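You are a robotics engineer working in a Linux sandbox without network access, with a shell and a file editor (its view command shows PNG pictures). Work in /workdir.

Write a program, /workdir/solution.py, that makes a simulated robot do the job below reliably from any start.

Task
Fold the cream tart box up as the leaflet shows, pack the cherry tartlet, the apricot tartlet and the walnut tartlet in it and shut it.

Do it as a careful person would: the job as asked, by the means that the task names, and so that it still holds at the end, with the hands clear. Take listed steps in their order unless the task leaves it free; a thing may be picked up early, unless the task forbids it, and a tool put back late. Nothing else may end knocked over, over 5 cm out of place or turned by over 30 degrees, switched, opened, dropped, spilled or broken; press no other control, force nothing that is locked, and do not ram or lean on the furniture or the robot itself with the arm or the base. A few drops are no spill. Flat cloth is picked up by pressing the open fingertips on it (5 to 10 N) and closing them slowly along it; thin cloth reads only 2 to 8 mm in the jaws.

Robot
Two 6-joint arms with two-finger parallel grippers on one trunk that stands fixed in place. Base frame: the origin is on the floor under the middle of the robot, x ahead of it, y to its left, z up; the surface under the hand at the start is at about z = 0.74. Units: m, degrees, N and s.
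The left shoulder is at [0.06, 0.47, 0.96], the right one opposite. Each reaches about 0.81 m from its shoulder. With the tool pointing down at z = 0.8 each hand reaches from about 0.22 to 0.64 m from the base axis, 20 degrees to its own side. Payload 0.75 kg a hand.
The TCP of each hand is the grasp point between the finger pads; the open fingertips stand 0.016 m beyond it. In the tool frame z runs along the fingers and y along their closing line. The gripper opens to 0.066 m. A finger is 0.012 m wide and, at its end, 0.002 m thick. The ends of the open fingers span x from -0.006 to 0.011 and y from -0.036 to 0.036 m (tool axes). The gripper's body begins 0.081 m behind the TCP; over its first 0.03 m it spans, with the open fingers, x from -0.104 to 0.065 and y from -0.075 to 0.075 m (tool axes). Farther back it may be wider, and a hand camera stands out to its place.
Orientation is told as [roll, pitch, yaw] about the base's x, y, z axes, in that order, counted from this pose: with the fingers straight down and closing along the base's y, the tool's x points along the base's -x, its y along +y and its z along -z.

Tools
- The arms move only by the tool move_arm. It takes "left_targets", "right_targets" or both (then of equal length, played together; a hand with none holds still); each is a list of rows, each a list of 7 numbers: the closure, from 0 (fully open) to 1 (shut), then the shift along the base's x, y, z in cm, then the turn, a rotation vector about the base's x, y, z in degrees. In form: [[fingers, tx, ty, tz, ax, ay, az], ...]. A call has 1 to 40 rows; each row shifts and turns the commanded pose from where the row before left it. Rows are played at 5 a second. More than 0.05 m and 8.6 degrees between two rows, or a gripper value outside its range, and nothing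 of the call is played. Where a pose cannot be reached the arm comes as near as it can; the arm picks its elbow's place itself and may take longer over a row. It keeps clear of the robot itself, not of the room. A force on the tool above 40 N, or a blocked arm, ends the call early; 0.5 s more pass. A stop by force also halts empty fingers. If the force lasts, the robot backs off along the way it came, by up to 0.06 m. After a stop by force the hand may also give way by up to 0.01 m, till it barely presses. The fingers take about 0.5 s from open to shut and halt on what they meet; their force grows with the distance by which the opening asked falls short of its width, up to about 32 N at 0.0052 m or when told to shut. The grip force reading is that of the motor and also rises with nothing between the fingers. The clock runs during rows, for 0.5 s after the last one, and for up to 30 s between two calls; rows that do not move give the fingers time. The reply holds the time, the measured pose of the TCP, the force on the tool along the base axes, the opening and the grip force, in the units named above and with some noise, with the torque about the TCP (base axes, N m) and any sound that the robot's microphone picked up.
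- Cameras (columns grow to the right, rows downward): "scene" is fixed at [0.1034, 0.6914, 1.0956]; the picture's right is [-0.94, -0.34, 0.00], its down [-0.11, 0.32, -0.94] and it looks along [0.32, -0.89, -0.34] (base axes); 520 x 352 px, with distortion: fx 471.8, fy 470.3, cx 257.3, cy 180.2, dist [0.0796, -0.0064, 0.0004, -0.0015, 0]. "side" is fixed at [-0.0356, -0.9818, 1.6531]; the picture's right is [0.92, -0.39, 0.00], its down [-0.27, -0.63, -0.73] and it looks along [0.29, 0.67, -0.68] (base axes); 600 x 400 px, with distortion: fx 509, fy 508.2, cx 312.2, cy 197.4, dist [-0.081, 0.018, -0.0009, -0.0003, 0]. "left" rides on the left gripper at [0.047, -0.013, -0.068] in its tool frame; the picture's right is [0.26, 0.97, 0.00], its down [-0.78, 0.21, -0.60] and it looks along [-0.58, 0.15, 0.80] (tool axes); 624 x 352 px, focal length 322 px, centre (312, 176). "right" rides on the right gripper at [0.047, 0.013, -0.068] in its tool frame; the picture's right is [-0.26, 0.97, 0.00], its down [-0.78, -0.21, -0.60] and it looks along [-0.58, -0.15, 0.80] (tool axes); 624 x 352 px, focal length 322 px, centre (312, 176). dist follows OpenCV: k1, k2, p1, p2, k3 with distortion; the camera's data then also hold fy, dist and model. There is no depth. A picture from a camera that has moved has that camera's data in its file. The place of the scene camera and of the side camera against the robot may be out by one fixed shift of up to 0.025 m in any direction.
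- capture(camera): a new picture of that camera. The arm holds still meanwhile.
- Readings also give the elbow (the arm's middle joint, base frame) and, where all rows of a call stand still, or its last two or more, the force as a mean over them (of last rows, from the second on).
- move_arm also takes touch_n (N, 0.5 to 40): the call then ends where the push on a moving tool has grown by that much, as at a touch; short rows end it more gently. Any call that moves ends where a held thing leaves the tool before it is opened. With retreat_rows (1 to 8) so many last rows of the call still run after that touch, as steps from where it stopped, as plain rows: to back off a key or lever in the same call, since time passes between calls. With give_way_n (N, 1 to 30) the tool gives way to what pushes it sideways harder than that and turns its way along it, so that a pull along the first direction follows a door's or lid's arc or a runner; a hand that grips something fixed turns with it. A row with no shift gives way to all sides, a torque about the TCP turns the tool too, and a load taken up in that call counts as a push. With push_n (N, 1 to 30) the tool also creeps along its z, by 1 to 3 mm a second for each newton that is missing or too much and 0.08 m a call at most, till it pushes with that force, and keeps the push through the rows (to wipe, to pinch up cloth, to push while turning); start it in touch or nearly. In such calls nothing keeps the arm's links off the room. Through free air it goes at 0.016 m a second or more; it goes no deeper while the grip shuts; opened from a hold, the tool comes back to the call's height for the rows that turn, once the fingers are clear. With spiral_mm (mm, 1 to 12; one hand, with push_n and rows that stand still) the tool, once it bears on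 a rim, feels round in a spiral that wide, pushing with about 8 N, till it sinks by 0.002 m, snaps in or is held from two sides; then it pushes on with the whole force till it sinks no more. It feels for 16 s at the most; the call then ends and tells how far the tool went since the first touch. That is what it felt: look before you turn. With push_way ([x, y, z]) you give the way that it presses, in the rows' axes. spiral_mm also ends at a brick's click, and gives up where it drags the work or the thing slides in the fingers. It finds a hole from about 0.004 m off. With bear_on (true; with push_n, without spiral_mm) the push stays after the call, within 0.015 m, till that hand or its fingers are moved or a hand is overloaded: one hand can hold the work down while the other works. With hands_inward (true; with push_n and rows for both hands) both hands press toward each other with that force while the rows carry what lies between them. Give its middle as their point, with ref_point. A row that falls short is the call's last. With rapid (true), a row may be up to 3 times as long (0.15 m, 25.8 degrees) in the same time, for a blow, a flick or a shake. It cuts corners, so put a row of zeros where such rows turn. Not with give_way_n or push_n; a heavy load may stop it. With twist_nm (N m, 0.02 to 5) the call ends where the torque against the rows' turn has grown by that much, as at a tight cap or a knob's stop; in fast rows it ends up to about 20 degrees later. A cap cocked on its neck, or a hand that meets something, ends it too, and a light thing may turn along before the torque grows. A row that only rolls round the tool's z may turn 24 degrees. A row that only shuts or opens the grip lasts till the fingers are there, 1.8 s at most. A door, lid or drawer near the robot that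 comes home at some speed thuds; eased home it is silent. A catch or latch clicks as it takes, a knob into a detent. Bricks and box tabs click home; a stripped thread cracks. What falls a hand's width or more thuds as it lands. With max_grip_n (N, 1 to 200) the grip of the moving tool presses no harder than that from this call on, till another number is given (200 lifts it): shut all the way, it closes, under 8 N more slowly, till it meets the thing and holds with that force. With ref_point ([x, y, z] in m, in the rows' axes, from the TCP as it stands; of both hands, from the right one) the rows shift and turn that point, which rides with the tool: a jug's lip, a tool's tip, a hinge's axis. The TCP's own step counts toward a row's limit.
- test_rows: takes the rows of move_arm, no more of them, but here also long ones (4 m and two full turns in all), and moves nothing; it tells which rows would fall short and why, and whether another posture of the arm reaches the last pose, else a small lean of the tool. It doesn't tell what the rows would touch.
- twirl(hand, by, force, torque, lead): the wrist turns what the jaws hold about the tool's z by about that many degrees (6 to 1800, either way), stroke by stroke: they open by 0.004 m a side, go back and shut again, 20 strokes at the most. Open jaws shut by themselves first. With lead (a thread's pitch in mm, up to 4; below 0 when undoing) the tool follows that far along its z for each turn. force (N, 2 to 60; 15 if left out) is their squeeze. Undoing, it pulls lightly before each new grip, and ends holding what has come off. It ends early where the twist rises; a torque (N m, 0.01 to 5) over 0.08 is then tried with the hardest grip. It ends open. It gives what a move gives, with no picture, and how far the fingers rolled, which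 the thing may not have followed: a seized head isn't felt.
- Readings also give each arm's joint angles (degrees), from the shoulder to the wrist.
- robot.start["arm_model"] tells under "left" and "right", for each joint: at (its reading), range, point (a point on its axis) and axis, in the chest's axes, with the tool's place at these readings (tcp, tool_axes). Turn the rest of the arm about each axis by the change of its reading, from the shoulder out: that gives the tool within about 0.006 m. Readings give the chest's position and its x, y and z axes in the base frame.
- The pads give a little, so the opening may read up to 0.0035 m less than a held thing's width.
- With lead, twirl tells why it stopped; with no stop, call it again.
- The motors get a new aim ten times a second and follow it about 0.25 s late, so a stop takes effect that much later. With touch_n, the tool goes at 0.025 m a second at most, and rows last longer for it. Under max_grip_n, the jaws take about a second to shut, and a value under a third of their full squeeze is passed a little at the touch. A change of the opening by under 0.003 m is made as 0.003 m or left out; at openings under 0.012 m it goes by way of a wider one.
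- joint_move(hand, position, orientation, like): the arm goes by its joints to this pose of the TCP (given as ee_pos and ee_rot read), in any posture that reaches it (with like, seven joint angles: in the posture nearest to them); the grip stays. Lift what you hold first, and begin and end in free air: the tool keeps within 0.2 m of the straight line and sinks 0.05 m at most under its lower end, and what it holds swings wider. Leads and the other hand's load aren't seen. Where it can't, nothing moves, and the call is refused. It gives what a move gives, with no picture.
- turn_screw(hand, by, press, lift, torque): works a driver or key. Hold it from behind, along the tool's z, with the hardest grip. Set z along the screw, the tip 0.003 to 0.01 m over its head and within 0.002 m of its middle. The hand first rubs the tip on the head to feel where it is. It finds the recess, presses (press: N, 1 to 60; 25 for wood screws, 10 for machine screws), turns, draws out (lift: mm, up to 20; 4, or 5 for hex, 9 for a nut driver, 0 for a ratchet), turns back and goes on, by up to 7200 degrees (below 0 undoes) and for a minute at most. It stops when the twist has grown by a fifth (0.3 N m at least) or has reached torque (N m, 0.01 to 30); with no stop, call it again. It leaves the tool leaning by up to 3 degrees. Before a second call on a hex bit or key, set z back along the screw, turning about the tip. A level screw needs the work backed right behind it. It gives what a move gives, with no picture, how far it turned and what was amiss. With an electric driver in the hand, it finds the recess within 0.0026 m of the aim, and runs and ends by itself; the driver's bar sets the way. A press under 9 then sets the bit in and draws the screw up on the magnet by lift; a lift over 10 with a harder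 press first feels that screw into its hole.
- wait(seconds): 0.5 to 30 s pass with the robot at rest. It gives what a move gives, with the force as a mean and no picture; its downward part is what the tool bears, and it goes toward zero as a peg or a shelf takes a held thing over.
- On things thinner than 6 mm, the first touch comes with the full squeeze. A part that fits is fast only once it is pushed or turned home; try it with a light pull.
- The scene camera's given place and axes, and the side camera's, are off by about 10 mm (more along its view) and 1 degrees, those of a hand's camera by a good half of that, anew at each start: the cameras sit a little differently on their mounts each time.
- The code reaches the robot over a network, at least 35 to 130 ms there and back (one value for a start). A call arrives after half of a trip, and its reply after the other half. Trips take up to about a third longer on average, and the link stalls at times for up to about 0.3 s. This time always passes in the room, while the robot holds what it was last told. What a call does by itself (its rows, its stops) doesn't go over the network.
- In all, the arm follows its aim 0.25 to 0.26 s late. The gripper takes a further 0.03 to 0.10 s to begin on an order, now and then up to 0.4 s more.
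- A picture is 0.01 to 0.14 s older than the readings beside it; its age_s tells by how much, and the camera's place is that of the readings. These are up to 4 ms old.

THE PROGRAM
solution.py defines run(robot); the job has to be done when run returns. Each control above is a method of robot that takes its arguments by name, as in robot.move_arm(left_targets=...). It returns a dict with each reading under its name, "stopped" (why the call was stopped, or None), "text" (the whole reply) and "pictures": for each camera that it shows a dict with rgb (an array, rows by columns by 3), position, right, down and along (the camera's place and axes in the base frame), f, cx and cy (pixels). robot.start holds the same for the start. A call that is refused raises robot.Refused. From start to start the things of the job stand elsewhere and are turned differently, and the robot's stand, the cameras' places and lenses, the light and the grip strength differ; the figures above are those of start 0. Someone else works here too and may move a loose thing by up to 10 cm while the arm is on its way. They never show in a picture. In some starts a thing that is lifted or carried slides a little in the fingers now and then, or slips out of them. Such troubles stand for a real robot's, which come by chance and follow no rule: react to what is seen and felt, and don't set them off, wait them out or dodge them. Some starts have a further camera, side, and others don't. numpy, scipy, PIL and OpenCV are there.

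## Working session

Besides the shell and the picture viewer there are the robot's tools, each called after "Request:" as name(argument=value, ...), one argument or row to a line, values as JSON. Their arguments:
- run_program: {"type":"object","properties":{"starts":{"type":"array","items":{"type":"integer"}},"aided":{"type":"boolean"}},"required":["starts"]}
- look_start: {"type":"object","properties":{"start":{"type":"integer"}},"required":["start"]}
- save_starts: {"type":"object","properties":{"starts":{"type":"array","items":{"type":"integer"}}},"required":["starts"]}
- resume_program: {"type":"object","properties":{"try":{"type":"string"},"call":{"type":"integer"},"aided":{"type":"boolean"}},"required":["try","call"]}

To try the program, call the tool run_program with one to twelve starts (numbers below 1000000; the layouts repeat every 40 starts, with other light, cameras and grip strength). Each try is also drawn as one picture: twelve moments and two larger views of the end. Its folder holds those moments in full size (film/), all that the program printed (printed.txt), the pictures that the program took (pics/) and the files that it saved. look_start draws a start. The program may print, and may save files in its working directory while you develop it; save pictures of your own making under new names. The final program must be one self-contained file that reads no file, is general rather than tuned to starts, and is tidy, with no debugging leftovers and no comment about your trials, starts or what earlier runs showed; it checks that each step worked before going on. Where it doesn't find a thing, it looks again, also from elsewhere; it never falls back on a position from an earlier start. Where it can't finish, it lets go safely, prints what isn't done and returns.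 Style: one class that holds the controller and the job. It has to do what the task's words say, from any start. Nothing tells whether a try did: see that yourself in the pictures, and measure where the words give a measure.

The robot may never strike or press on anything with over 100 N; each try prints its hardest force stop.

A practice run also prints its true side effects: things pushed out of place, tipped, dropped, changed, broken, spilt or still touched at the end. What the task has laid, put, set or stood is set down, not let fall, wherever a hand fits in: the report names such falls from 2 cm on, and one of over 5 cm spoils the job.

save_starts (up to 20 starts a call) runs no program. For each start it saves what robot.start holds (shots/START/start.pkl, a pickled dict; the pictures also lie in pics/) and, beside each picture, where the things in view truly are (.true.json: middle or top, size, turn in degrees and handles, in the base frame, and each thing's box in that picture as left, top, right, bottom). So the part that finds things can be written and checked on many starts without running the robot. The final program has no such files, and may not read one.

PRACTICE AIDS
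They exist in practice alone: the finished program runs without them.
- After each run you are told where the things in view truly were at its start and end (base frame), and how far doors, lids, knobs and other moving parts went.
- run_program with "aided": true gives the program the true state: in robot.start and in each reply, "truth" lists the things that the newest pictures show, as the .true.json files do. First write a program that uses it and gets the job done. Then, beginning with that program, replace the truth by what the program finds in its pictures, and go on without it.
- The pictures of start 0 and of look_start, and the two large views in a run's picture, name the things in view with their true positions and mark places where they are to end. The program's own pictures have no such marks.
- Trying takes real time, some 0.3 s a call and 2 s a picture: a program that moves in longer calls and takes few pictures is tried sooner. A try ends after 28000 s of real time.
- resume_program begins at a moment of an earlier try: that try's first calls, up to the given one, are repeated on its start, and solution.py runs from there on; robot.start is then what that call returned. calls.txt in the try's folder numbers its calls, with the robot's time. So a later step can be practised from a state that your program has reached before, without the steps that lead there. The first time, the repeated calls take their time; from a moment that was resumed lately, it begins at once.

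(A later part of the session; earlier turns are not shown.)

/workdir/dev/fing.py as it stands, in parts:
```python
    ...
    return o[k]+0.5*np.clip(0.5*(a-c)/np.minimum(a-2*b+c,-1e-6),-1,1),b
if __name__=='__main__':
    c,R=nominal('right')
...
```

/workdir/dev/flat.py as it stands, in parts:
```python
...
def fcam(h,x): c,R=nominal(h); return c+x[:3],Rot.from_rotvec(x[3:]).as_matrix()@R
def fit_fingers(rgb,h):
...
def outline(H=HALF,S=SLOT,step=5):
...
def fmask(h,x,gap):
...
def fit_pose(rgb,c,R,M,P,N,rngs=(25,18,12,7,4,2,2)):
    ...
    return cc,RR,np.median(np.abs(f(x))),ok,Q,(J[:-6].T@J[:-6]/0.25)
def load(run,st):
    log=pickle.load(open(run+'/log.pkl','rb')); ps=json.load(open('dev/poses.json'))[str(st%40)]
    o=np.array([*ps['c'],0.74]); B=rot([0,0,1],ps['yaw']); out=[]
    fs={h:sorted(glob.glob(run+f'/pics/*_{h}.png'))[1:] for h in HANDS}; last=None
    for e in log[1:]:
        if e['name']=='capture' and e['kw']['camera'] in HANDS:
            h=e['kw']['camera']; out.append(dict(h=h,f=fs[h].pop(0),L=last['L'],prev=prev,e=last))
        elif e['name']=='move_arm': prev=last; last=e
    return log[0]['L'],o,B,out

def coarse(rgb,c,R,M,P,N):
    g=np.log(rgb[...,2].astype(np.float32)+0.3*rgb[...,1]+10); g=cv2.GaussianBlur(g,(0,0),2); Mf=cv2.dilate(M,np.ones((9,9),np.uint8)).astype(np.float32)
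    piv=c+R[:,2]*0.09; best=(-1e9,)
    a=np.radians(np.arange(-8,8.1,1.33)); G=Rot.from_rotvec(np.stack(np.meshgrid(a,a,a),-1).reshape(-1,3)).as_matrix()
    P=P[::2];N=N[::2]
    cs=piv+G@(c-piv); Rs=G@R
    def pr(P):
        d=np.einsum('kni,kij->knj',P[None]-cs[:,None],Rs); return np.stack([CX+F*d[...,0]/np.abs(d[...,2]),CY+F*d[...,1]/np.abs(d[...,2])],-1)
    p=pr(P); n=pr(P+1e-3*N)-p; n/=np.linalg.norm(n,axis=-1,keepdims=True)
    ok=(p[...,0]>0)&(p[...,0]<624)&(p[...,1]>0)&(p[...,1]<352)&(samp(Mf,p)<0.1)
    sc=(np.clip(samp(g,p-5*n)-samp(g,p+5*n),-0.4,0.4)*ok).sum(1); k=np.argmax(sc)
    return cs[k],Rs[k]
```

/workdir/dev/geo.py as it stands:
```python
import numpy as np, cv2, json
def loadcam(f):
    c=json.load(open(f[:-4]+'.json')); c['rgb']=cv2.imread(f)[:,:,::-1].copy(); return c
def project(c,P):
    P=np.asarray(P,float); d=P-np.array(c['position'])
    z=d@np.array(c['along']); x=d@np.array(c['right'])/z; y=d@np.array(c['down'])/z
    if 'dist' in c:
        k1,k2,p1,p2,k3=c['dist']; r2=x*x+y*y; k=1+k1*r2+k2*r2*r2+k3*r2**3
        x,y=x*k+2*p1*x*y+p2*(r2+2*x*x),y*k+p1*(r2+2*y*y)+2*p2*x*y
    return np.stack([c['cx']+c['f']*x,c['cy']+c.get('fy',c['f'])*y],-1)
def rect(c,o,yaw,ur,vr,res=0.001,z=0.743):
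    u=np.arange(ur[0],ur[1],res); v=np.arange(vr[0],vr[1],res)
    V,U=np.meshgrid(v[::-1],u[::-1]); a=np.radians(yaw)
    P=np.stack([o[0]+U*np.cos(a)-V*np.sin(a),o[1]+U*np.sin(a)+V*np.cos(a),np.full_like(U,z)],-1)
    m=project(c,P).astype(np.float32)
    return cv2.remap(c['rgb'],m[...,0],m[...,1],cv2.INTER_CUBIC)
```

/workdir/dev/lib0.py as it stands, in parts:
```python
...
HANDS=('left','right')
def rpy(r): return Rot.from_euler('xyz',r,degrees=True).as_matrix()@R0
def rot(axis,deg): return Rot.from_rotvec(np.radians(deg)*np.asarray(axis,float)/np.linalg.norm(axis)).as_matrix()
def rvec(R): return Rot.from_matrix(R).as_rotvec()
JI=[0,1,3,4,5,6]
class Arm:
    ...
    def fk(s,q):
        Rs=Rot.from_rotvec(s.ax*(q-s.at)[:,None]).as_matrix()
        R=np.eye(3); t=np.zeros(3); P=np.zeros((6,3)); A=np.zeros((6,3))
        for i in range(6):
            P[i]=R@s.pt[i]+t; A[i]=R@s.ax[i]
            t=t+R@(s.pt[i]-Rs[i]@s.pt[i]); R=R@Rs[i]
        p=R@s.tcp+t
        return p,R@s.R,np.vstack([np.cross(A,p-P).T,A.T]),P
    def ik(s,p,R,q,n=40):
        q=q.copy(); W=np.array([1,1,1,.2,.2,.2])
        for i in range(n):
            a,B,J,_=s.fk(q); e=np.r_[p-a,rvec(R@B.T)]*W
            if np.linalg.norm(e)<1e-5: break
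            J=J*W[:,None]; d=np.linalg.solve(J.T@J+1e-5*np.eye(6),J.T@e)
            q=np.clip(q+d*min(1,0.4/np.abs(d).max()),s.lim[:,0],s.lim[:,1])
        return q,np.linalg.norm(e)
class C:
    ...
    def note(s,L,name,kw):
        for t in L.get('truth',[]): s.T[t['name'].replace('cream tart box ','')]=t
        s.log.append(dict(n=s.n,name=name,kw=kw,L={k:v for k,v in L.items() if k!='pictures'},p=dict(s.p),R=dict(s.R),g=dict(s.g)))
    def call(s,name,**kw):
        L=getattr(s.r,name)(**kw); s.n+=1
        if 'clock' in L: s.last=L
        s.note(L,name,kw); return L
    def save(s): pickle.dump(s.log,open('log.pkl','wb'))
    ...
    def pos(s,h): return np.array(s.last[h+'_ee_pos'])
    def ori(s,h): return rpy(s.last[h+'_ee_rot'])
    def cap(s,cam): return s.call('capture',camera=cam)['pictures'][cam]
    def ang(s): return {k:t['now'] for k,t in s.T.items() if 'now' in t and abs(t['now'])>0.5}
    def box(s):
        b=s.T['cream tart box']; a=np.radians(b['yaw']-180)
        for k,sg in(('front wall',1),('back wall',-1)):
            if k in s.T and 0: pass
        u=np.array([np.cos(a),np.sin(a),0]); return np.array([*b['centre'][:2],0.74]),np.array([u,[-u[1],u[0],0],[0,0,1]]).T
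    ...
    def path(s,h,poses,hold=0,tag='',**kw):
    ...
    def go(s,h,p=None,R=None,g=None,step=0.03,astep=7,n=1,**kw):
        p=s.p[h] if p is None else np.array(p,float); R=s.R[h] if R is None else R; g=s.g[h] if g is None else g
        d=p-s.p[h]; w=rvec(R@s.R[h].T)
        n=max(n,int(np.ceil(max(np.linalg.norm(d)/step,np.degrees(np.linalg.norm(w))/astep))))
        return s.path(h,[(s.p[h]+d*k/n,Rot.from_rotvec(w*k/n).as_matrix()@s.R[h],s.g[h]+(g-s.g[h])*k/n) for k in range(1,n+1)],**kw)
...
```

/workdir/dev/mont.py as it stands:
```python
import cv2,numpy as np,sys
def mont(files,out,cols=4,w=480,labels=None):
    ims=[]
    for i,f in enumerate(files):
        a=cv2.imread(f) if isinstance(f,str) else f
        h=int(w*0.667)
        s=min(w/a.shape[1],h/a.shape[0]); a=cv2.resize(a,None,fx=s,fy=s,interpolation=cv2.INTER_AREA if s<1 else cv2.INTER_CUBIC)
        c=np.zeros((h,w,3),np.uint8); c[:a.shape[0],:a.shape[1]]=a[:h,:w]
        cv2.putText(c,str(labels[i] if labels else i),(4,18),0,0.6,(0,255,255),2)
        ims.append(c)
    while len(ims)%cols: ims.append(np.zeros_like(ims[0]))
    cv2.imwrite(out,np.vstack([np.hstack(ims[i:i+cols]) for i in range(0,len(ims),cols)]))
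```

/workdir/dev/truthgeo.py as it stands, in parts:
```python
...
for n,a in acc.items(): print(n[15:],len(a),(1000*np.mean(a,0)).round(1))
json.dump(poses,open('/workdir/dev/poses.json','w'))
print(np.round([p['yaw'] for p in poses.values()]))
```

```bash
cd /workdir && cat > dev/an7.py <<'E'
from lib0 import *
from scipy.optimize import least_squares
for st in (8,6,19):
  log=pickle.load(open(f'runs/004_start{st}/log.pkl','rb'))
  S=log[0]['L']; arm={h:Arm(S['arm_model'][h]) for h in HANDS}
  for h in HANDS:
    D=[]
    for e in log[1:]:
        if e['name']!='move_arm' or h+'_targets' not in e['kw']: continue
        L=e['L']; q=np.radians(np.array(L[h+'_joint angles'])[JI]); p,R,J,Pj=arm[h].fk(q)
        rows=np.array(e['kw'][h+'_targets']); d=rows[0]
        sg=np.sign(np.linalg.solve(J,np.r_[d[1:4]/100,np.radians(d[4:])]))
        ms=[(0.8,(Pj[1]+Pj[2])/2,2),(0.8,(Pj[2]+Pj[4])/2,4),(0.75,p+R@[-0.01,0,-0.12],6)]
        tg=np.array([sum(m*np.cross(c-Pj[j],[0,0,-9.8])@J[3:,j] for m,c,k in ms if j<k) for j in range(6)])
        tau=J.T@np.r_[L[h+'_contact_force'],L[h+'_ft_torque']]
        D.append((np.r_[L[h+'_ee_pos']-e['p'][h],rvec(rpy(L[h+'_ee_rot'])@e['R'][h].T)],J,sg,tg,tau,e['R'][h]@log[0]['R'][h].T))
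    D=D[:-1] if h=='left' else D
    W=np.array([1e3]*3+[200]*3)
    for name,f in(('sg',lambda J,sg,tg,tau:J*sg),('sg+g',lambda J,sg,tg,tau:np.c_[J*sg,(J*tg)[:,[1,2,4]]]),('tau+g',lambda J,sg,tg,tau:np.c_[J*tau,(J*tg)[:,[1,2,4]]])):
        A=np.vstack([np.c_[np.block([[np.eye(3),np.zeros((3,3))],[np.zeros((3,3)),dR]]),f(J,sg,tg,tau)]*W[:,None] for e,J,sg,tg,tau,dR in D]); b=np.concatenate([d[0]*W for d in D])
        x=np.linalg.lstsq(A,b,rcond=None)[0]; print(st,h[0],name,((b-A@x).reshape(-1,6).std(0)*[1,1,1,.29,.29,.29]).round(1),(x[:3]*1e3).round(1),np.degrees(x[3:6]).round(1),np.degrees(x[6:]).round(2))
E
python3 dev/an7.py
```

```text
8 l sg [0.9 1.7 3.2 0.5 0.8 0.2] [-0.5  0.9 -3.9] [ 0.4 -0.9  0.1] [-0.2  -0.69 -0.59 -0.08 -0.06 -0.38]
8 l sg+g [0.6 1.3 1.  0.1 0.1 0.1] [ 1.6 -1.8  8.7] [-0.8 -1.1 -0.1] [-0.16 -0.81 -0.51 -0.15  0.03 -0.38  0.19  0.12  1.14]
8 l tau+g [1.4 2.3 2.1 0.3 0.4 0.2] [ 0.8 -1.5  9. ] [-0.8 -1.1 -0.2] [ 0.04 -0.65 -0.2  -0.89  0.47  6.28  0.22  0.08  0.92]
8 r sg [1.9 1.6 2.3 0.5 0.6 0.4] [-0.6 -1.1  2.8] [ 0.8 -0.5 -0.1] [-0.23  0.06 -0.35 -0.14  0.17 -0.4 ]
8 r sg+g [1.7 1.1 1.6 0.2 0.3 0.3] [1.9 1.3 9.2] [ 1.1 -1.  -0. ] [-0.18 -0.38 -0.38 -0.1  -0.12 -0.28  0.1   0.24  1.45]
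8 r tau+g [1.2 1.2 1.9 0.3 0.3 0.3] [2.7 1.9 8.1] [ 1.2 -0.8 -0.1] [ 0.19  0.16  0.09 -0.19  0.12  5.07  0.02  0.31  1.15]
6 l sg [0.9 1.1 2.  0.4 0.6 0.3] [-2.1  2.8 -3.9] [ 0.9 -0.6  0.4] [-0.27 -0.44 -0.49 -0.33  0.2  -0.66]
6 l sg+g [0.7 0.8 0.5 0.2 0.2 0.1] [-0.5  1.2  4.1] [ 0.2 -1.   0.1] [-0.25 -0.75 -0.5  -0.19  0.01 -0.41  0.16  0.1   0.77]
6 l tau+g [1.8 1.9 1.9 0.3 0.2 0.4] [1.2 0.5 5. ] [ 0.  -1.1  0.1] [ 0.06 -0.58 -0.03  0.05  0.16  3.85  0.16  0.21 -0.33]
6 r sg [1.2 1.6 2.5 0.5 0.4 0.3] [ 1.2 -0.3  4. ] [ 1.  -0.4 -0.3] [-0.2  -0.07 -0.1  -0.11  0.58 -0.41]
6 r sg+g [0.8 1.  1.5 0.2 0.2 0.2] [ 2.6  1.6 11.7] [ 1.3 -0.6 -0.2] [-0.19 -0.31 -0.19 -0.13  0.07 -0.35  0.11  0.18  0.43]
6 r tau+g [1.2 1.1 1.1 0.3 0.3 0.2] [ 3.2  2.2 11.7] [ 1.4 -0.5 -0.2] [ 0.16 -0.28 -0.01  0.31  0.22  4.46  0.1   0.24  0.33]
19 l sg [1.1 0.9 2.6 0.5 0.7 0.2] [-2.6  2.  -3.2] [ 0.1 -0.5  0.1] [-0.22 -0.44 -0.42 -0.15 -0.02 -0.34]
19 l sg+g [1.  0.4 1.  0.2 0.1 0.1] [-0.7 -0.1  6.9] [-0.5 -1.2 -0.1] [-0.19 -0.66 -0.43 -0.13 -0.11 -0.28  0.18  0.09  0.94]
19 l tau+g [1.4 1.7 1.7 0.3 0.3 0.3] [ 0.  -0.5  6.8] [-0.7 -1.2 -0. ] [-0.38 -0.14 -0.24  0.53  0.53  3.35  0.17  0.11  1.94]
19 r sg [1.5 1.7 2.3 0.5 0.6 0.3] [ 2.3 -0.6  3.1] [ 0.7 -0.7 -0. ] [-0.22 -0.02  0.08  0.08  0.37 -0.48]
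19 r sg+g [1.5 1.4 2.2 0.2 0.3 0.2] [ 3.7  1.4 10.9] [ 1.2 -0.7  0.1] [-0.19 -0.2  -0.05  0.    0.16 -0.41  0.11  0.15  0.36]
19 r tau+g [1.6 1.6 2.1 0.3 0.3 0.3] [ 4.5  2.5 10.9] [ 1.3 -0.5  0.1] [ 0.08  0.01 -0.07  0.54  0.31  3.65  0.08  0.24  0.7 ]
```

```bash
cd /workdir && cat > dev/lib1.py <<'E'
OUT=open('out.txt','w')
def print(*a): OUT.write(' '.join(str(x) for x in a)+'\n'); OUT.flush()
TIP=np.array([0.0045,0,0.016])
class D(C):
    def __init__(s,robot,state=None):
        C.__init__(s,robot)
        s.mount={}; s.x={h:np.zeros(12) for h in HANDS}; s.P={h:np.diag(np.array([.015,.008,.008,.05,.035,.04]+[.004]*3+[.001]*3)**2) for h in HANDS}
        s.bias={h:np.zeros(6) for h in HANDS}
        if state: s.__dict__.update(pickle.loads(state)); s.note(robot.start,'start',{})
    def mark(s): pickle.dump({k:v for k,v in s.__dict__.items() if k not in('r','log','last')},open(f'state{s.n}.pkl','wb')); print('MARK',s.n)
    def true(s,h,q=None):
        q=s.q(h) if q is None else q; x=s.x[h]; p,R,J,_=s.arm[h].fk(q+x[:6]); return p+x[6:9]+R@x[9:],R,J
    def pose(s,h):
        p,R,_=s.true(h); p0,R0_,_,_=s.arm[h].fk(s.q(h)); return p+s.pos(h)-p0,R@R0_.T@s.ori(h)
    def toread(s,h,p,R,q=None):
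        x=s.x[h]; q,e=s.arm[h].ik(p-x[6:9]-R@x[9:],R,(s.q(h) if q is None else q)+x[:6])
        if e>1e-3: print('UNREACHABLE',h,p,e)
        q=q-x[:6]; return (*s.arm[h].fk(q)[:2],q)
    def frame(s):
        o,B=s.box(); T=s.T
        for a,b in(('front wall','back wall'),):
            if a in T and b in T:
                d=np.array(T[a]['pivot'])-T[b]['pivot']; y=np.degrees(np.arctan2(-d[0],d[1])); y0=np.degrees(np.arctan2(B[1,0],B[0,0]))
                if abs(y-y0)<0.8: B=rot([0,0,1],(y+y0)/2)
        return o,B
    def look(s,h):
        rgb=s.cap(h)['rgb']; o,B=s.frame()
        if h not in s.mount: s.mount[h]=fit_fingers(rgb,h)[0]; first=True
        else: first=False
        ct,Rt=fcam(h,s.mount[h]); p,R=s.pose(h); M=fmask(h,s.mount[h],s.last[h+'_finger_gap']); P,N,_=outline()
        cc,RR=B.T@(p+R@ct-o),B.T@R@Rt
        if first: cc,RR=coarse(rgb,cc,RR,M,P,N)
        cc,RR,e,ok,Q,H=fit_pose(rgb,cc,RR,M,P,N,(15,10,6,4,2,2))
        Rm=B@RR@Rt.T; pm=o+B@cc-Rm@ct; Bb=np.kron(np.eye(2),B); cov=np.linalg.inv(Bb@H@Bb.T+np.eye(6))+np.diag([0.8e-3]*3+[0.003]*3)**2
        A=np.c_[s.true(h)[2],np.eye(6)[:,:3],np.vstack([R,np.zeros((3,3))])]; r=np.r_[pm-p,rvec(Rm@R.T)]
        K=s.P[h]@A.T@np.linalg.inv(A@s.P[h]@A.T+cov); s.x[h]=s.x[h]+K@r; s.P[h]=s.P[h]-K@A@s.P[h]
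        print('look',h,round(e,2),ok.sum(),(r*[1e3,1e3,1e3,57,57,57]).round(1))
    def rep(s,h,tag=''):
        L=s.last; b=s.T.get('cream tart box',{}); o,B=getattr(s,'ref',None) or s.box(); p,R=s.pose(h); w=getattr(s,'want',{}).get(h,(p,R))
        print(s.n,tag,h[0],'tip',(1000*B.T@(p+R@TIP-o)).round(1),'err',(1000*B.T@(p-w[0])).round(1),np.degrees(B.T@rvec(R@w[1].T)).round(1),'F',(B.T@L[h+'_contact_force']).round(1),'gap',round(1000*L[h+'_finger_gap'],1),L[h+'_grasp_force'],L['stopped'] or '',L.get('sound',''),'| box',(1e3*B.T@(np.array(b['centre'])-o)).round(0),b.get('yaw'),b.get('tilt'),s.ang())
    def run(s,h,way,step=0.03,astep=7,**kw):
        """way: true tip poses (p,R,gap[,n])"""
        s.want=getattr(s,'want',{}); p0,R0_=s.want.get(h) or s.pose(h); p0=p0+R0_@TIP; g0=s.g[h]; poses=[]; q=s.q(h)
        for w in way:
            p,R,gap=w[:3]; g=g0 if gap is None else float(np.clip(1-gap/0.066,0,1)); d=p-p0; a=rvec(R@R0_.T)
            n=max(w[3] if len(w)>3 else 1,int(np.ceil(max(np.linalg.norm(d)/step,np.degrees(np.linalg.norm(a))/astep))))
            for k in range(1,n+1):
                Rk=Rot.from_rotvec(a*k/n).as_matrix()@R0_; pk=p0+d*k/n-Rk@TIP; pr,Rr,q=s.toread(h,pk,Rk,q)
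                poses.append((pr+s.bias[h][:3],Rot.from_rotvec(s.bias[h][3:]).as_matrix()@Rr,g0+(g-g0)*k/n))
            p0,R0_,g0=p,R,g
        s.want[h]=(p0-R0_@TIP,R0_)
        return s.path(h,poses,**kw)
    def settle(s,h,n=3,tol=0.001,gain=0.9,mask=np.ones(6)):
        for i in range(n):
            p,R=s.pose(h); w=s.want[h]; e=np.r_[w[0]-p,rvec(w[1]@R.T)]*mask
            if np.linalg.norm(e[:3])<tol and np.linalg.norm(e[3:])<0.015: break
            s.bias[h]=s.bias[h]+gain*e; s.run(h,[(w[0]+w[1]@TIP,w[1],None)],hold=1,tag='settle')
    def bp(s,u,v,z): o,B=s.ref; return o+B@np.array([u,v,z])/1e3
    def bR(s,yaw,ru=0,rv=0): B=s.ref[1]; return B@rot([1,0,0],ru)@rot([0,1,0],rv)@rpy([0,0,yaw])
E
cat > dev/build.py <<'E'
import sys,re,base64
def cut(f,stop="if __name__"):
    s=open('/workdir/dev/'+f).read(); s=s[:s.index(stop)] if stop in s else s
    return '\n'.join(l for l in s.split('\n') if not re.match(r'(from (fing|lib0|geo|flat) |import sys;)',l))+'\n'
s=cut('lib0.py')+cut('fing.py')+cut('flat.py','def load(')+'def coarse'+open('/workdir/dev/flat.py').read().split('def coarse')[1]+cut('lib1.py')
st='None'
if len(sys.argv)>2: st="__import__('base64').b64decode(%r)"%base64.b64encode(open(sys.argv[2],'rb').read()).decode()
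open('/workdir/solution.py','w').write(s+f'STATE={st}\n'+open(sys.argv[1]).read())
E
cat > dev/e2.py <<'E'
def run(robot):
    c=D(robot); c.ref=c.frame(); h='right'
    c.go('left',[0.3,0.38,1.0],rpy([0,0,0]))
    c.run(h,[(c.bp(-30,-100,220),c.bR(0,0,25),0.066)],hold=2); c.look(h)
    c.run(h,[(c.bp(0,-60,170),c.bR(90,-15,0),0.066)],hold=2); c.look(h)
    c.run(h,[(c.bp(-80,0,90),c.bR(90,0,0),0.066)],hold=2); c.look(h)
    c.ref=c.frame(); c.cap('side')
    c.run(h,[(c.bp(-60,-20,20),c.bR(90),0.066)],hold=2); c.settle(h,4); c.mark()
    for z in (10,6,3,0,-3,-6,-10,-14): c.run(h,[(c.bp(-60,-20,z),c.bR(90),None)],hold=3,tag=f'z{z}')
    c.cap(h);c.cap('side')
    for u,v,y in((-60,0,90),(-60,-20,90),(-40,-20,90),(-60,-20,90),(-60,-20,100),(-60,-20,90)):
        c.run(h,[(c.bp(u,v,-14),c.bR(y),None,5)],hold=3,tag=f'drag{u,v,y}')
    c.run(h,[(c.bp(-60,-20,20),c.bR(90),None,3)],hold=3,tag='up')
    L=c.run(h,[(c.bp(-60,-20,-20),c.bR(90),None,10)],touch_n=4,tag='touch'); print(L['text'][:100], [k for k in L if k not in robot.start])
    c.call('move_arm',right_targets=[[0,0,0,0,0,0,0]]*3); c.rep(h,'zero')
    c.call('move_arm',right_targets=[[0,0,0,2,0,0,0]]+[[0,0,0,0,0,0,0]]*3); c.rep(h,'up20')
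    c.call('move_arm',right_targets=[[0,0,0,-1.5,0,0,0]]+[[0,0,0,0,0,0,0]]*3); c.rep(h,'down15')
    L=c.call('move_arm',right_targets=[[0,0,0,0,0,0,0]]*8,push_n=8); c.rep(h,'push8'); print(L['text'][:100], [k for k in L if k not in robot.start])
    c.call('move_arm',right_targets=[[0,0,0,0,0,0,0]]*3); c.rep(h,'zero')
    c.call('move_arm',right_targets=[[0,0,0,2,0,0,0]]+[[0,0,0,0,0,0,0]]*3); c.rep(h,'up20')
    c.save()
E
python3 dev/build.py dev/e2.py
```

```text
(no output)
```

Request:
run_program(
  starts=[8],
  aided=true,
)

```text
start 8: the program crashed; ended at 15 s after 13 calls; force stops 0; side effects: none; picture: runs/005_start8/film.png
truly, at the start (base frame, m): cream tart box middle [0.391, -0.061, 0.741], turned 169.0 degrees; cherry tartlet middle [0.416, 0.274, 0.754], turned -110.0 degrees; cream tart box inside top [0.391, -0.063, 0.743], turned 169.0 degrees; apricot tartlet middle [0.492, 0.242, 0.754], turned -70.0 degrees; walnut tartlet middle [0.567, 0.21, 0.754], turned -30.0 degrees; cream tart box right side middle [0.271, -0.039, 0.741], turned to 0.0 degrees (shut 90.0, open 0.0); cream tart box back wall middle [0.37, -0.176, 0.741], turned to -0.0 degrees (shut 90.0, open 0.0); black baking tray middle [0.492, 0.242, 0.746], turned -110.0 degrees; cream tart box right back ear middle [0.25, -0.153, 0.741], turned to 0.0 degrees (shut 90.0, open 0.0); cream tart box inner wall middle [0.423, 0.109, 0.741], turned to 0.0 degrees (shut 90.0, open 0.0); cream tart box front wall middle [0.413, 0.054, 0.741], turned to -0.0 degrees (shut 90.0, open 0.0); cream tart box right front ear middle [0.292, 0.077, 0.741], turned to -0.0 degrees (shut 90.0, open 0.0); cream tart box left side middle [0.512, -0.083, 0.741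], turned to 0.0 degrees (shut 90.0, open 0.0); cream tart box wall top middle [0.418, 0.082, 0.741], turned to -0.0 degrees (shut 90.0, open 0.0); cream tart box left back ear middle [0.491, -0.198, 0.741], turned to 0.0 degrees (shut 90.0, open 0.0); cream tart box lid middle [0.35, -0.285, 0.741], turned to 0.0 degrees (shut 90.0, open 0.0)
truly, at the end (base frame, m): cream tart box middle [0.391, -0.061, 0.741], turned 169.0 degrees; cherry tartlet middle [0.416, 0.274, 0.754], turned -110.0 degrees; cream tart box inside top [0.391, -0.063, 0.743], turned 169.0 degrees; apricot tartlet middle [0.492, 0.242, 0.754], turned -70.0 degrees; walnut tartlet middle [0.567, 0.21, 0.754], turned -30.0 degrees; cream tart box right side middle [0.271, -0.039, 0.741], turned to 0.0 degrees (shut 90.0, open 0.0); cream tart box back wall middle [0.37, -0.176, 0.741], turned to -0.0 degrees (shut 90.0, open 0.0); cream tart box right back ear middle [0.25, -0.153, 0.741], turned to 0.0 degrees (shut 90.0, open 0.0); cream tart box front wall middle [0.413, 0.054, 0.741], turned to -0.0 degrees (shut 90.0, open 0.0); cream tart box right front ear middle [0.292, 0.077, 0.741], turned to -0.0 degrees (shut 90.0, open 0.0); cream tart box wall top middle [0.418, 0.082, 0.741], turned to -0.0 degrees (shut 90.0, open 0.0); cream tart box left side middle [0.512, -0.083, 0.741], turned to 0.0 degrees (shut 90.0, open 0.0); cream tart box inner wall middle [0.423, 0.109, 0.741], turned to 0.0 degrees (shut 90.0, open 0.0); cream tart box left back ear middle [0.491, -0.198, 0.741], turned to 0.0 degrees (shut 90.0, open 0.0); cream tart box lid middle [0.35, -0.285, 0.741], turned to 0.0 degrees (shut 90.0, open 0.0); cream tart box right lid wing middle [0.238, -0.268, 0.741],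 turned to 0.0 degrees (shut 90.0, open 0.0)
truly, parts that move: cream tart box right side turns from 90 (shut) to 0 (open) degrees: 0 at the start, 0 to 0 on the way, 0 at the end; cream tart box back wall turns from 90 (shut) to 0 (open) degrees: -0 at the start, -0 to -0 on the way, -0 at the end; cream tart box right back ear turns from 90 (shut) to 0 (open) degrees: 0 at the start, 0 to 0 on the way, 0 at the end; cream tart box inner wall turns from 90 (shut) to 0 (open) degrees: 0 at the start, 0 to 0 on the way, 0 at the end; cream tart box front wall turns from 90 (shut) to 0 (open) degrees: -0 at the start, -0 to -0 on the way, -0 at the end; cream tart box right front ear turns from 90 (shut) to 0 (open) degrees: -0 at the start, -0 to -0 on the way, -0 at the end; cream tart box left side turns from 90 (shut) to 0 (open) degrees: 0 at the start, 0 to 0 on the way, 0 at the end; cream tart box wall top turns from 90 (shut) to 0 (open) degrees: -0 at the start, -0 to -0 on the way, -0 at the end
Traceback (most recent call last):
  File "solution.py", line 247, in run
    c.run(h,[(c.bp(-60,-20,20),c.bR(90),0.066)],hold=2); c.settle(h,4); c.mark()
                                                                        ~~~~~~^^
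  File "solution.py", line 188, in mark
    def mark(s): pickle.dump({k:v for k,v in s.__dict__.items() if k not in('r','log','last')},open(f'state{s.n}.pkl','wb')); print('MARK',s.n)
                 ~~~~~~~~~~~^^^^^^^^^^^^^^^^^^^^^^^^^^^^^^^^^^^^^^^^^^^^^^^^^^^^^^^^^^^^^^^^^^^^^^^^^^^^^^^^^^^^^^^^^^^^^^^^
_pickle.PicklingError: Can't pickle <class '<run_path>.Arm'>: import of module '<run_path>' failed
```

```bash
cd /workdir && cat $(ls -d runs/* | tail -1)/out.txt
```

```text
1  l tip [-172.5  413.3  247.2] err [0. 0. 0.] [0. 0. 0.] F [ 4.  -1.8  1.1] gap 65.9 0.0   | box [0. 0. 1.] 169.0 0 {}
2  r tip [-27.9 -98.3 218.3] err [ 2.   1.7 -1.6] [-0.5 -0.4 -0.8] F [3.9 5.5 0.4] gap 65.9 0.2   | box [0. 0. 1.] 169.0 0 {}
look right 0.16 202 [ 1.4 -2.7  3.3  1.2  1.8  1. ]
4  r tip [  2.2 -60.2 172.7] err [ 2.8 -0.3  2.7] [ 0.1  1.7 -1. ] F [1.6 2.9 2.4] gap 65.9 0.0   | box [0. 0. 1.] 169.0 0 {}
look right 0.28 212 [-1.6  3.4  1.5 -0.5  0.1 -0.3]
6  r tip [-78.6  -3.   84.4] err [ 1.9 -2.8 -5.6] [-0.9  1.8  0.2] F [ 3.5  6.7 -1.2] gap 65.9 0.0   | box [0. 0. 1.] 169.0 0 {}
look right 0.12 105 [ 3.5 -3.3  8.8 -1.2  1.2  0.9]
9  r tip [-62.1 -17.9  27.8] err [-1.7  2.   7.8] [ 0.3  1.3 -0.2] F [0.5 1.9 1.5] gap 65.9 0.1   | box [0. 0. 1.] 169.0 0 {}
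10 settle r tip [-59.7 -20.6  21. ] err [ 0.4 -0.6  1. ] [0.  0.5 0.4] F [-0.   1.1  1. ] gap 65.9 0.1   | box [0. 0. 1.] 169.0 0 {}
11 settle r tip [-58.1 -22.3  17.5] err [ 1.9 -2.2 -2.5] [-0.1 -0.  -0. ] F [1.5 2.7 0.8] gap 65.9 0.0   | box [0. 0. 1.] 169.0 0 {}
12 settle r tip [-59.7 -22.5  17.7] err [ 0.4 -2.4 -2.4] [-0.3 -0.  -0.3] F [-0.2 -1.3  0.4] gap 65.9 0.0   | box [0. 0. 1.] 169.0 0 {}
13 settle r tip [-60.3 -22.4  17.7] err [-0.2 -2.3 -2.4] [-0.3  0.2 -0.3] F [0.6 0.1 0.9] gap 65.9 0.0   | box [0. 0. 1.] 169.0 0 {}
```

```bash
cd /workdir && python3 - <<'E'
s=open('dev/lib1.py').read()
s=s.replace("if state: s.__dict__.update(pickle.loads(state)); s.note(robot.start,'start',{})","s.model=robot.start.get('arm_model')\n        if state: s.__dict__.update(pickle.loads(state)); s.note(robot.start,'start',{}); s.arm={h:Arm(s.model[h]) for h in HANDS}")
s=s.replace("not in('r','log','last')","not in('r','log','arm')")
s=s.replace("print('look',h,round(e,2),ok.sum(),(r*[1e3,1e3,1e3,57,57,57]).round(1))","print('look',h,round(e,2),ok.sum(),(r*[1e3,1e3,1e3,57,57,57]).round(1),(np.sqrt(np.diag(cov))*[1e3,1e3,1e3,57,57,57]).round(1),((A@K@r)*[1e3,1e3,1e3,57,57,57]).round(1))")
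open('dev/lib1.py','w').write(s)
E
cat > dev/o.sh <<'E'
cat $(ls -d /workdir/runs/* | tail -1)/out.txt
E
chmod +x dev/o.sh; python3 dev/build.py dev/e2.py
```

```text
(no output)
```

Request:
run_program(
  starts=[8],
  aided=true,
)

```text
start 8: the program ran to its end; ended at 51 s after 37 calls; force stops 0; side effects: none; picture: runs/006_start8/film.png
truly, at the start (base frame, m): cream tart box middle [0.391, -0.061, 0.741], turned 169.0 degrees; cherry tartlet middle [0.416, 0.274, 0.754], turned -110.0 degrees; cream tart box inside top [0.391, -0.063, 0.743], turned 169.0 degrees; apricot tartlet middle [0.492, 0.242, 0.754], turned -70.0 degrees; walnut tartlet middle [0.567, 0.21, 0.754], turned -30.0 degrees; cream tart box right side middle [0.271, -0.039, 0.741], turned to 0.0 degrees (shut 90.0, open 0.0); cream tart box back wall middle [0.37, -0.176, 0.741], turned to -0.0 degrees (shut 90.0, open 0.0); black baking tray middle [0.492, 0.242, 0.746], turned -110.0 degrees; cream tart box right back ear middle [0.25, -0.153, 0.741], turned to 0.0 degrees (shut 90.0, open 0.0); cream tart box inner wall middle [0.423, 0.109, 0.741], turned to 0.0 degrees (shut 90.0, open 0.0); cream tart box front wall middle [0.413, 0.054, 0.741], turned to -0.0 degrees (shut 90.0, open 0.0); cream tart box right front ear middle [0.292, 0.077, 0.741], turned to -0.0 degrees (shut 90.0, open 0.0); cream tart box left side middle [0.512, -0.083, 0.741], turned to 0.0 degrees (shut 90.0, open 0.0); cream tart box wall top middle [0.418, 0.082, 0.741], turned to -0.0 degrees (shut 90.0, open 0.0); cream tart box left back ear middle [0.491, -0.198, 0.741], turned to 0.0 degrees (shut 90.0, open 0.0); cream tart box lid middle [0.35, -0.285, 0.741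], turned to 0.0 degrees (shut 90.0, open 0.0)
truly, at the end (base frame, m): cream tart box middle [0.392, -0.054, 0.742], turned 171.0 degrees; cherry tartlet middle [0.416, 0.274, 0.754], turned -110.0 degrees; cream tart box inside top [0.392, -0.056, 0.743], turned 171.0 degrees; apricot tartlet middle [0.492, 0.242, 0.754], turned -70.0 degrees; walnut tartlet middle [0.567, 0.21, 0.754], turned -30.0 degrees; cream tart box right side middle [0.271, -0.035, 0.742], turned to 0.1 degrees (shut 90.0, open 0.0); cream tart box right back ear middle [0.253, -0.15, 0.742], turned to 0.1 degrees (shut 90.0, open 0.0); cream tart box back wall middle [0.374, -0.169, 0.742], turned to -0.0 degrees (shut 90.0, open 0.0); cream tart box right front ear middle [0.289, 0.081, 0.742], turned to 0.0 degrees (shut 90.0, open 0.0); cream tart box front wall middle [0.41, 0.061, 0.742], turned to 0.0 degrees (shut 90.0, open 0.0); cream tart box wall top middle [0.415, 0.09, 0.742], turned to -0.0 degrees (shut 90.0, open 0.0); cream tart box left side middle [0.513, -0.073, 0.742], turned to 0.0 degrees (shut 90.0, open 0.0); cream tart box left back ear middle [0.495, -0.188, 0.742], turned to 0.0 degrees (shut 90.0, open 0.0); cream tart box inner wall middle [0.419, 0.117, 0.742], turned to -0.0 degrees (shut 90.0, open 0.0); cream tart box right lid wing middle [0.245, -0.265, 0.742], turned to 0.0 degrees (shut 90.0, open 0.0); cream tart box lid middle [0.357, -0.279, 0.741], turned to 0.0 degrees (shut 90.0, open 0.0)
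truly, parts that move: cream tart box right side turns from 90 (shut) to 0 (open) degrees: 0 at the start, 0 to 0.1 on the way, 0.1 at the end; cream tart box back wall turns from 90 (shut) to 0 (open) degrees: -0 at the start, -0 to -0 on the way, -0 at the end; cream tart box right back ear turns from 90 (shut) to 0 (open) degrees: 0 at the start, 0 to 0.1 on the way, 0.1 at the end; cream tart box inner wall turns from 90 (shut) to 0 (open) degrees: 0 at the start, 0 to 0 on the way, -0 at the end; cream tart box front wall turns from 90 (shut) to 0 (open) degrees: -0 at the start, -0 to -0 on the way, 0 at the end; cream tart box right front ear turns from 90 (shut) to 0 (open) degrees: -0 at the start, -0 to -0 on the way, 0 at the end; cream tart box left side turns from 90 (shut) to 0 (open) degrees: 0 at the start, 0 to 0 on the way, 0 at the end; cream tart box wall top turns from 90 (shut) to 0 (open) degrees: -0 at the start, -0 to -0 on the way, -0 at the end
```

```bash
cd /workdir && dev/o.sh | tail -n +6
```

```text
6  r tip [-78.4  -3.   84.2] err [ 2.1 -2.7 -5.8] [-0.9  1.8  0.2] F [ 3.6  7.  -1.4] gap 65.9 0.0   | box [0. 0. 1.] 169.0 0 {}
look right 0.14 105 [ 3.5 -3.3  8.9 -1.3  1.1  0.9] [1.  0.9 1.3 0.3 0.2 0.2] [ 0.2 -0.8  1.  -0.1  0.2  0. ]
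9  r tip [-62.6 -18.3  27.1] err [-2.2  1.7  7.1] [0.1 1.4 0.1] F [0.2 1.5 1.5] gap 65.9 0.1   | box [0. 0. 1.] 169.0 0 {}
10 settle r tip [-59.4 -20.6  20.9] err [ 0.6 -0.7  0.9] [0.2 0.3 0.4] F [0.4 1.3 0.7] gap 65.9 0.1   | box [0. 0. 1.] 169.0 0 {}
11 settle r tip [-57.8 -21.1  20.5] err [ 2.2 -1.1  0.5] [-0.  -0.1 -0.4] F [1.  1.4 1.6] gap 65.9 0.0   | box [0. 0. 1.] 169.0 0 {}
12 settle r tip [-58.4 -21.6  19. ] err [ 1.6 -1.5 -1. ] [-0.3 -0.  -0.5] F [ 0.1 -0.1  1.4] gap 65.9 0.0   | box [0. 0. 1.] 169.0 0 {}
13 settle r tip [-59.6 -20.5  18.5] err [ 0.4 -0.5 -1.5] [ 0.  -0.1 -0.3] F [1.1 1.8 1.2] gap 65.9 0.0   | box [0. 0. 1.] 169.0 0 {}
MARK 13
14 z10 r tip [-59.6 -20.6   9.9] err [ 0.4 -0.6 -0.1] [ 0.1 -0.1 -0.3] F [0.6 0.3 1.5] gap 65.9 0.1   | box [0. 0. 1.] 169.0 0 {}
15 z6 r tip [-59.8 -20.3   6.7] err [ 0.2 -0.4  0.7] [ 0.  -0.1 -0.3] F [1.8 0.9 1.9] gap 65.9 0.0   | box [0. 0. 1.] 169.0 0 {}
16 z3 r tip [-60.  -21.    3.9] err [ 0.  -1.   0.9] [ 0.1 -0.2 -0.3] F [ 1.1 -1.   3. ] gap 65.9 0.0   | box [0. 0. 1.] 169.0 0 {}
17 z0 r tip [-59.9 -20.9   3.8] err [ 0.1 -0.9  3.9] [ 0.1 -0.2 -0.3] F [ 0.3 -2.3  6.9] gap 65.9 0.1   | box [0. 0. 1.] 169.0 0 {}
18 z-3 r tip [-59.8 -20.9   3.7] err [ 0.2 -1.   6.7] [ 0.1 -0.2 -0.3] F [-2.3 -6.8 12.7] gap 65.9 0.0   | box [0. 0. 1.] 169.0 0 {}
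19 z-6 r tip [-59.6 -20.8   3.7] err [ 0.3 -0.9  9.7] [ 0.2 -0.3 -0.2] F [-2.5 -6.9 15.5] gap 65.9 0.0   | box [0. 0. 1.] 169.0 0 {}
20 z-10 r tip [-59.5 -20.7   3.7] err [ 0.5 -0.7 13.7] [ 0.2 -0.3 -0.2] F [-2.5 -9.8 24.6] gap 65.9 0.0   | box [0. 0. 1.] 169.0 0 {}
21 z-14 r tip [-59.6 -20.5   3.7] err [ 0.3 -0.6 17.7] [ 0.3 -0.3 -0.2] F [ -3.1 -12.8  28.4] gap 65.9 0.0   | box [1. 0. 1.] 170.0 0 {}
24 drag(-60, 0, 90) r tip [-54.7  -1.    3.5] err [ 5.2 -1.2 17.5] [ 0.7 -0.3  0. ] F [ -3.5 -16.1  27.9] gap 65.9 0.0   | box [ 4. 20.  1.] 170.0 0 {}
25 drag(-60, -20, 90) r tip [-55.3  -1.    4.6] err [ 4.3 18.  18.8] [ 3.7 -1.4 -0. ] F [ 5.2  9.9 15.8] gap 65.5 0.0   | box [ 4. 20.  1.] 170.0 0 {}
26 drag(-40, -20, 90) r tip [-54.9  -1.5   4. ] err [-15.1  17.6  18.2] [ 3.1 -0.5  0.6] F [-4.4  0.3 18.5] gap 65.9 0.0   | box [ 5. 19.  1.] 170.0 0 {}
27 drag(-60, -20, 90) r tip [-55.2  -2.2   4.6] err [ 4.5 16.8 18.9] [ 3.8 -1.1 -0.4] F [ 3.9  9.7 16. ] gap 65.7 0.0   | box [ 5. 19.  1.] 170.0 0 {}
28 drag(-60, -20, 100) r tip [-57.6  -1.4   4.7] err [ 2.2 17.5 19. ] [ 3.8 -0.9 -0.6] F [ 2.6  7.9 15.5] gap 65.5 0.0   | box [ 3. 15.  1.] 170.0 0 {}
29 drag(-60, -20, 90) r tip [-56.   -7.4   4.1] err [ 3.7 11.9 18.3] [ 2.7 -0.9  0.3] F [ 2.   2.6 20.8] gap 65.9 0.1   | box [ 3. 15.  1.] 170.0 0 {}
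30 up r tip [-62.9 -24.1   6.3] err [ -2.8  -3.9 -13.8] [-0.9  0.5  0.2] F [ 1.9  5.5 -3.8] gap 65.9 0.1   | box [-1.  8.  2.] 171.0 0 {}
31 touch r tip [-60.8 -19.8   3.8] err [-0.9  0.  23.8] [ 0.4 -0.2  0.3] F [-0.7  0.3  4.6] gap 65.9 0.1 stopped in row 6 (right hand): the force on the tool changed by as much as was asked; the commanded pose now lies on the row's line, as far along as the tool got  | box [0. 8. 1.] 171.0 0 {}
clock: 42.2
left_ee_pos: [0.3019, 0.3775, 1.0028]
left_ee_rot: [-0.4, 0.0, -0.2]
left_contact_force: ["right joints allow a turn about the tool's z of", 'stopped in row 6 (right hand)']
32 zero r tip [-60.8 -19.8   3.8] err [-0.9  0.  23.8] [ 0.4 -0.2  0.3] F [0.7 1.3 3.3] gap 65.9 0.0   | box [0. 8. 1.] 171.0 0 {}
33 up20 r tip [-62.9 -22.4  15.9] err [-2.8 -2.3 35.9] [-0.2  0.3  0.1] F [ 0.8  2.8 -4. ] gap 65.9 0.0   | box [0. 8. 2.] 171.0 0 {}
34 down15 r tip [-60.7 -17.9  13.8] err [-0.8  1.8 33.9] [ 1.  -0.3  0.2] F [-1.4 -1.4  2. ] gap 65.9 0.2   | box [0. 8. 2.] 171.0 0 {}
35 push8 r tip [-60.5 -17.8   3.8] err [-0.6  1.9 23.9] [ 0.9 -0.3  0.2] F [-2.8 -6.7 13.3] gap 65.9 0.1   | box [0. 8. 1.] 171.0 0 {}
clock: 48.3
left_ee_pos: [0.3019, 0.3775, 1.0028]
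left_ee_rot: [-0.4, 0.0, -0.2]
left_contact_force: ['left_mean force', 'right_mean force', "right joints allow a turn about the tool's z of"]
36 zero r tip [-60.4 -17.8   3.8] err [-0.5  1.9 23.9] [ 0.9 -0.3  0.2] F [-2.5 -6.5 12.4] gap 65.9 0.1   | box [0. 8. 1.] 171.0 0 {}
37 up20 r tip [-62.9 -23.1   4.6] err [-2.8 -3.  24.5] [-0.4  0.4  0.2] F [ 0.1  0.9 -3.4] gap 65.9 0.0   | box [-0.  7.  2.] 171.0 0 {}
```

```bash
cd /workdir && cat > dev/e3.py <<'E'
def run(robot):
    c=D(robot,STATE); h='right'
    c.cap('side')
    def P(lean,gap,z,ui=-93):
        R=c.bR(90,0,lean); return (c.bp(ui,-10,z)+R@[0,gap/2,0],R,gap)
    c.run(h,[P(-2,0.066,25)],hold=2); c.run(h,[P(-2,0.066,12)],hold=2); c.settle(h,2)
    c.run(h,[P(-2,0.066,-1)],hold=2,tag='press'); c.mark()
    c.run(h,[P(-2,0.052,-1)+(5,)],hold=3,tag='close',max_grip_n=5); c.cap(h); c.cap('side')
    for lean,z in((5,1),(12,1),(20,1),(30,1),(40,1)):
        c.run(h,[P(lean,0.051,z)+(3,)],hold=1,tag=f'lean{lean}')
    c.cap(h); c.cap('side')
    c.run(h,[P(40,0.066,1)+(3,)],hold=3,tag='open')
    c.run(h,[P(20,0.066,40)+(3,)],hold=3,tag='up')
    c.call('wait',seconds=5); c.rep(h)
    c.cap(h); c.cap('side')
    c.save()
E
cat > dev/m.py <<'E'
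import sys,glob,cv2,numpy as np
from mont import mont
run=sorted(glob.glob('/workdir/runs/*'))[-1] if len(sys.argv)<2 or sys.argv[1]=='-' else glob.glob('/workdir/runs/'+sys.argv[1]+'*')[0]
pat=sys.argv[2] if len(sys.argv)>2 else '*'
fs=[f for p in pat.split(',') for f in sorted(glob.glob(run+'/pics/'+p+'.png')) if '/000_' not in f]
sl=sys.argv[3] if len(sys.argv)>3 else ':'
fs=eval('fs['+sl+']'); cols=int(sys.argv[4]) if len(sys.argv)>4 else 3; w=int(sys.argv[5]) if len(sys.argv)>5 else 520
mont([(255*(cv2.imread(f)/255.)**0.75).astype(np.uint8) for f in fs],'/workdir/v/a.png',cols,w,[f.split('/')[-1][:-4] for f in fs])
E
python3 dev/build.py dev/e3.py runs/006_start8/state13.pkl
```

```text
(no output)
```

Request:
resume_program(
  try="006_start8",
  call=13,
  aided=true,
)

```text
start 8: the program ran to its end; ended at 39 s after 21 calls; force stops 0; side effects: none; picture: runs/007_start8/film.png
truly, at the start (base frame, m): cream tart box middle [0.391, -0.061, 0.741], turned 169.0 degrees; cherry tartlet middle [0.416, 0.274, 0.754], turned -110.0 degrees; cream tart box inside top [0.391, -0.063, 0.743], turned 169.0 degrees; apricot tartlet middle [0.492, 0.242, 0.754], turned -70.0 degrees; walnut tartlet middle [0.567, 0.21, 0.754], turned -30.0 degrees; cream tart box right side middle [0.271, -0.039, 0.741], turned to 0.0 degrees (shut 90.0, open 0.0); cream tart box back wall middle [0.37, -0.176, 0.741], turned to -0.0 degrees (shut 90.0, open 0.0); black baking tray middle [0.492, 0.242, 0.746], turned -110.0 degrees; cream tart box right back ear middle [0.25, -0.153, 0.741], turned to 0.0 degrees (shut 90.0, open 0.0); cream tart box inner wall middle [0.423, 0.109, 0.741], turned to 0.0 degrees (shut 90.0, open 0.0); cream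 tart box front wall middle [0.413, 0.054, 0.741], turned to -0.0 degrees (shut 90.0, open 0.0); cream tart box right front ear middle [0.292, 0.077, 0.741], turned to -0.0 degrees (shut 90.0, open 0.0); cream tart box left side middle [0.512, -0.083, 0.741], turned to 0.0 degrees (shut 90.0, open 0.0); cream tart box wall top middle [0.418, 0.082, 0.741], turned to -0.0 degrees (shut 90.0, open 0.0); cream tart box left back ear middle [0.491, -0.198, 0.741], turned to 0.0 degrees (shut 90.0, open 0.0); cream tart box lid middle [0.35, -0.285, 0.741], turned to 0.0 degrees (shut 90.0, open 0.0)
truly, at the end (base frame, m): cream tart box middle [0.392, -0.059, 0.742], turned 170.0 degrees; cherry tartlet middle [0.416, 0.274, 0.754], turned -110.0 degrees; cream tart box inside top [0.392, -0.06, 0.743], turned 170.0 degrees; apricot tartlet middle [0.492, 0.242, 0.754], turned -70.0 degrees; walnut tartlet middle [0.567, 0.21, 0.754], turned -30.0 degrees; cream tart box right side middle [0.272, -0.036, 0.742], turned to 0.0 degrees (shut 90.0, open 0.0); cream tart box right back ear middle [0.251, -0.151, 0.742], turned to 0.1 degrees (shut 90.0, open 0.0); cream tart box right front ear middle [0.293, 0.079, 0.742], turned to 0.0 degrees (shut 90.0, open 0.0); cream tart box back wall middle [0.371, -0.173, 0.742], turned to 0.0 degrees (shut 90.0, open 0.0); cream tart box front wall middle [0.413, 0.056, 0.742], turned to 0.0 degrees (shut 90.0, open 0.0); cream tart box wall top middle [0.419, 0.084, 0.742], turned to -0.0 degrees (shut 90.0, open 0.0); cream tart box right lid wing middle [0.24, -0.266, 0.742], turned to 0.0 degrees (shut 90.0, open 0.0); cream tart box inner wall middle [0.424, 0.112, 0.742], turned to -0.0 degrees (shut 90.0, open 0.0);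 cream tart box left side middle [0.513, -0.081, 0.741], turned to -0.0 degrees (shut 90.0, open 0.0); cream tart box lid middle [0.351, -0.283, 0.741], turned to -0.0 degrees (shut 90.0, open 0.0); cream tart box left back ear middle [0.492, -0.195, 0.742], turned to 0.0 degrees (shut 90.0, open 0.0)
truly, parts that move: cream tart box right side turns from 90 (shut) to 0 (open) degrees: 0 at the start, 0 to 0 on the way, 0 at the end; cream tart box back wall turns from 90 (shut) to 0 (open) degrees: -0 at the start, -0 to -0 on the way, 0 at the end; cream tart box right back ear turns from 90 (shut) to 0 (open) degrees: 0 at the start, 0 to 0.1 on the way, 0.1 at the end; cream tart box inner wall turns from 90 (shut) to 0 (open) degrees: 0 at the start, 0 to 0 on the way, -0 at the end; cream tart box front wall turns from 90 (shut) to 0 (open) degrees: -0 at the start, -0 to -0 on the way, 0 at the end; cream tart box right front ear turns from 90 (shut) to 0 (open) degrees: -0 at the start, -0 to -0 on the way, 0 at the end; cream tart box left side turns from 90 (shut) to 0 (open) degrees: 0 at the start, 0 to 0 on the way, -0 at the end; cream tart box wall top turns from 90 (shut) to 0 (open) degrees: -0 at the start, -0 to -0 on the way, -0 at the end
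```

```bash
cd /workdir && dev/o.sh; python3 dev/m.py
```

```text
15  r tip [-128.9  -14.8   11.5] err [ -2.9  -4.5 -12.4] [-1.1  0.2  0.5] F [ 1.2  6.5 -3. ] gap 65.9 0.2   | box [0. 0. 1.] 169.0 0 {}
16  r tip [-127.5  -10.1   10.8] err [-1.6 -0.2  0. ] [ 0.2 -0.2  0.4] F [1.2 1.3 1.4] gap 65.9 0.1   | box [0. 0. 1.] 169.0 0 {}
17 settle r tip [-127.7  -11.     9.6] err [-1.8 -1.  -1.3] [ 0.  -0.1  0.3] F [-0.4 -0.7  2.1] gap 65.9 0.0   | box [0. 0. 1.] 169.0 0 {}
18 settle r tip [-128.4  -13.6    7.8] err [-2.4 -3.4 -3.1] [-0.8  0.1  0.2] F [-1.2 -6.3  1.5] gap 65.9 0.1   | box [0. 0. 1.] 169.0 0 {}
19 press r tip [-127.8  -12.6    2.1] err [-1.8 -2.4  4.2] [-0.7  0.   0.1] F [ -2.9 -10.4  11.3] gap 65.7 0.0   | box [1. 1. 1.] 169.0 0 {}
MARK 19
20 close r tip [-122.9  -11.2    2.2] err [-3.9 -1.1  4.1] [-0.3  0.  -0.3] F [-3.3 -8.2 10.6] gap 52.8 0.0   | box [-0.  2.  1.] 169.0 0 {}
23 lean5 r tip [-121.7  -10.6    5.9] err [-3.3 -0.5  2.6] [-0.1  0.1 -0.2] F [-2.9 -6.   8. ] gap 49.6 0.0   | box [-1.  3.  1.] 170.0 0 {}
24 lean12 r tip [-121.1  -10.1    8.9] err [-3.1 -0.1  2.6] [-0.5  0.2 -0.5] F [-3.6 -7.2  9.8] gap 49.4 0.1   | box [-1.  3.  1.] 170.0 0 {}
25 lean20 r tip [-119.7   -9.7   12.5] err [-2.7  0.3  2.7] [-0.2  0.1 -0.8] F [-3.3 -6.2  8.3] gap 49.4 0.0   | box [-1.  3.  1.] 170.0 0 {}
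26 lean30 r tip [-118.    -9.5   16.8] err [-2.8  0.4  3. ] [-0.1  0.2 -0.7] F [-3.9 -4.8  9.1] gap 49.2 0.1   | box [-1.  3.  1.] 170.0 0 {}
27 lean40 r tip [-115.9   -9.1   21.4] err [-3.3  0.9  4. ] [-0.3  0.4 -0.6] F [-3.4 -6.3  8.9] gap 51.5 0.1   | box [-1.  3.  1.] 170.0 0 {}
30 open r tip [-119.5   -8.3   25.9] err [-0.9  1.6  3.5] [-0.1  1.1 -0.6] F [ 2.7  3.7 10.2] gap 64.8 0.1   | box [0. 3. 1.] 169.0 0 {}
31 up r tip [-124.8  -13.1   39.3] err [ -0.6  -2.9 -12.2] [-1.   0.7 -0.5] F [ 3.4  6.8 -2.9] gap 65.9 0.0   | box [1. 2. 2.] 170.0 0 {}
32  r tip [-124.8  -13.1   39.3] err [ -0.6  -2.9 -12.2] [-1.   0.7 -0.5] F [ 3.3  6.9 -3.9] gap 65.9 0.0   | box [1. 2. 2.] 170.0 0 {}
```

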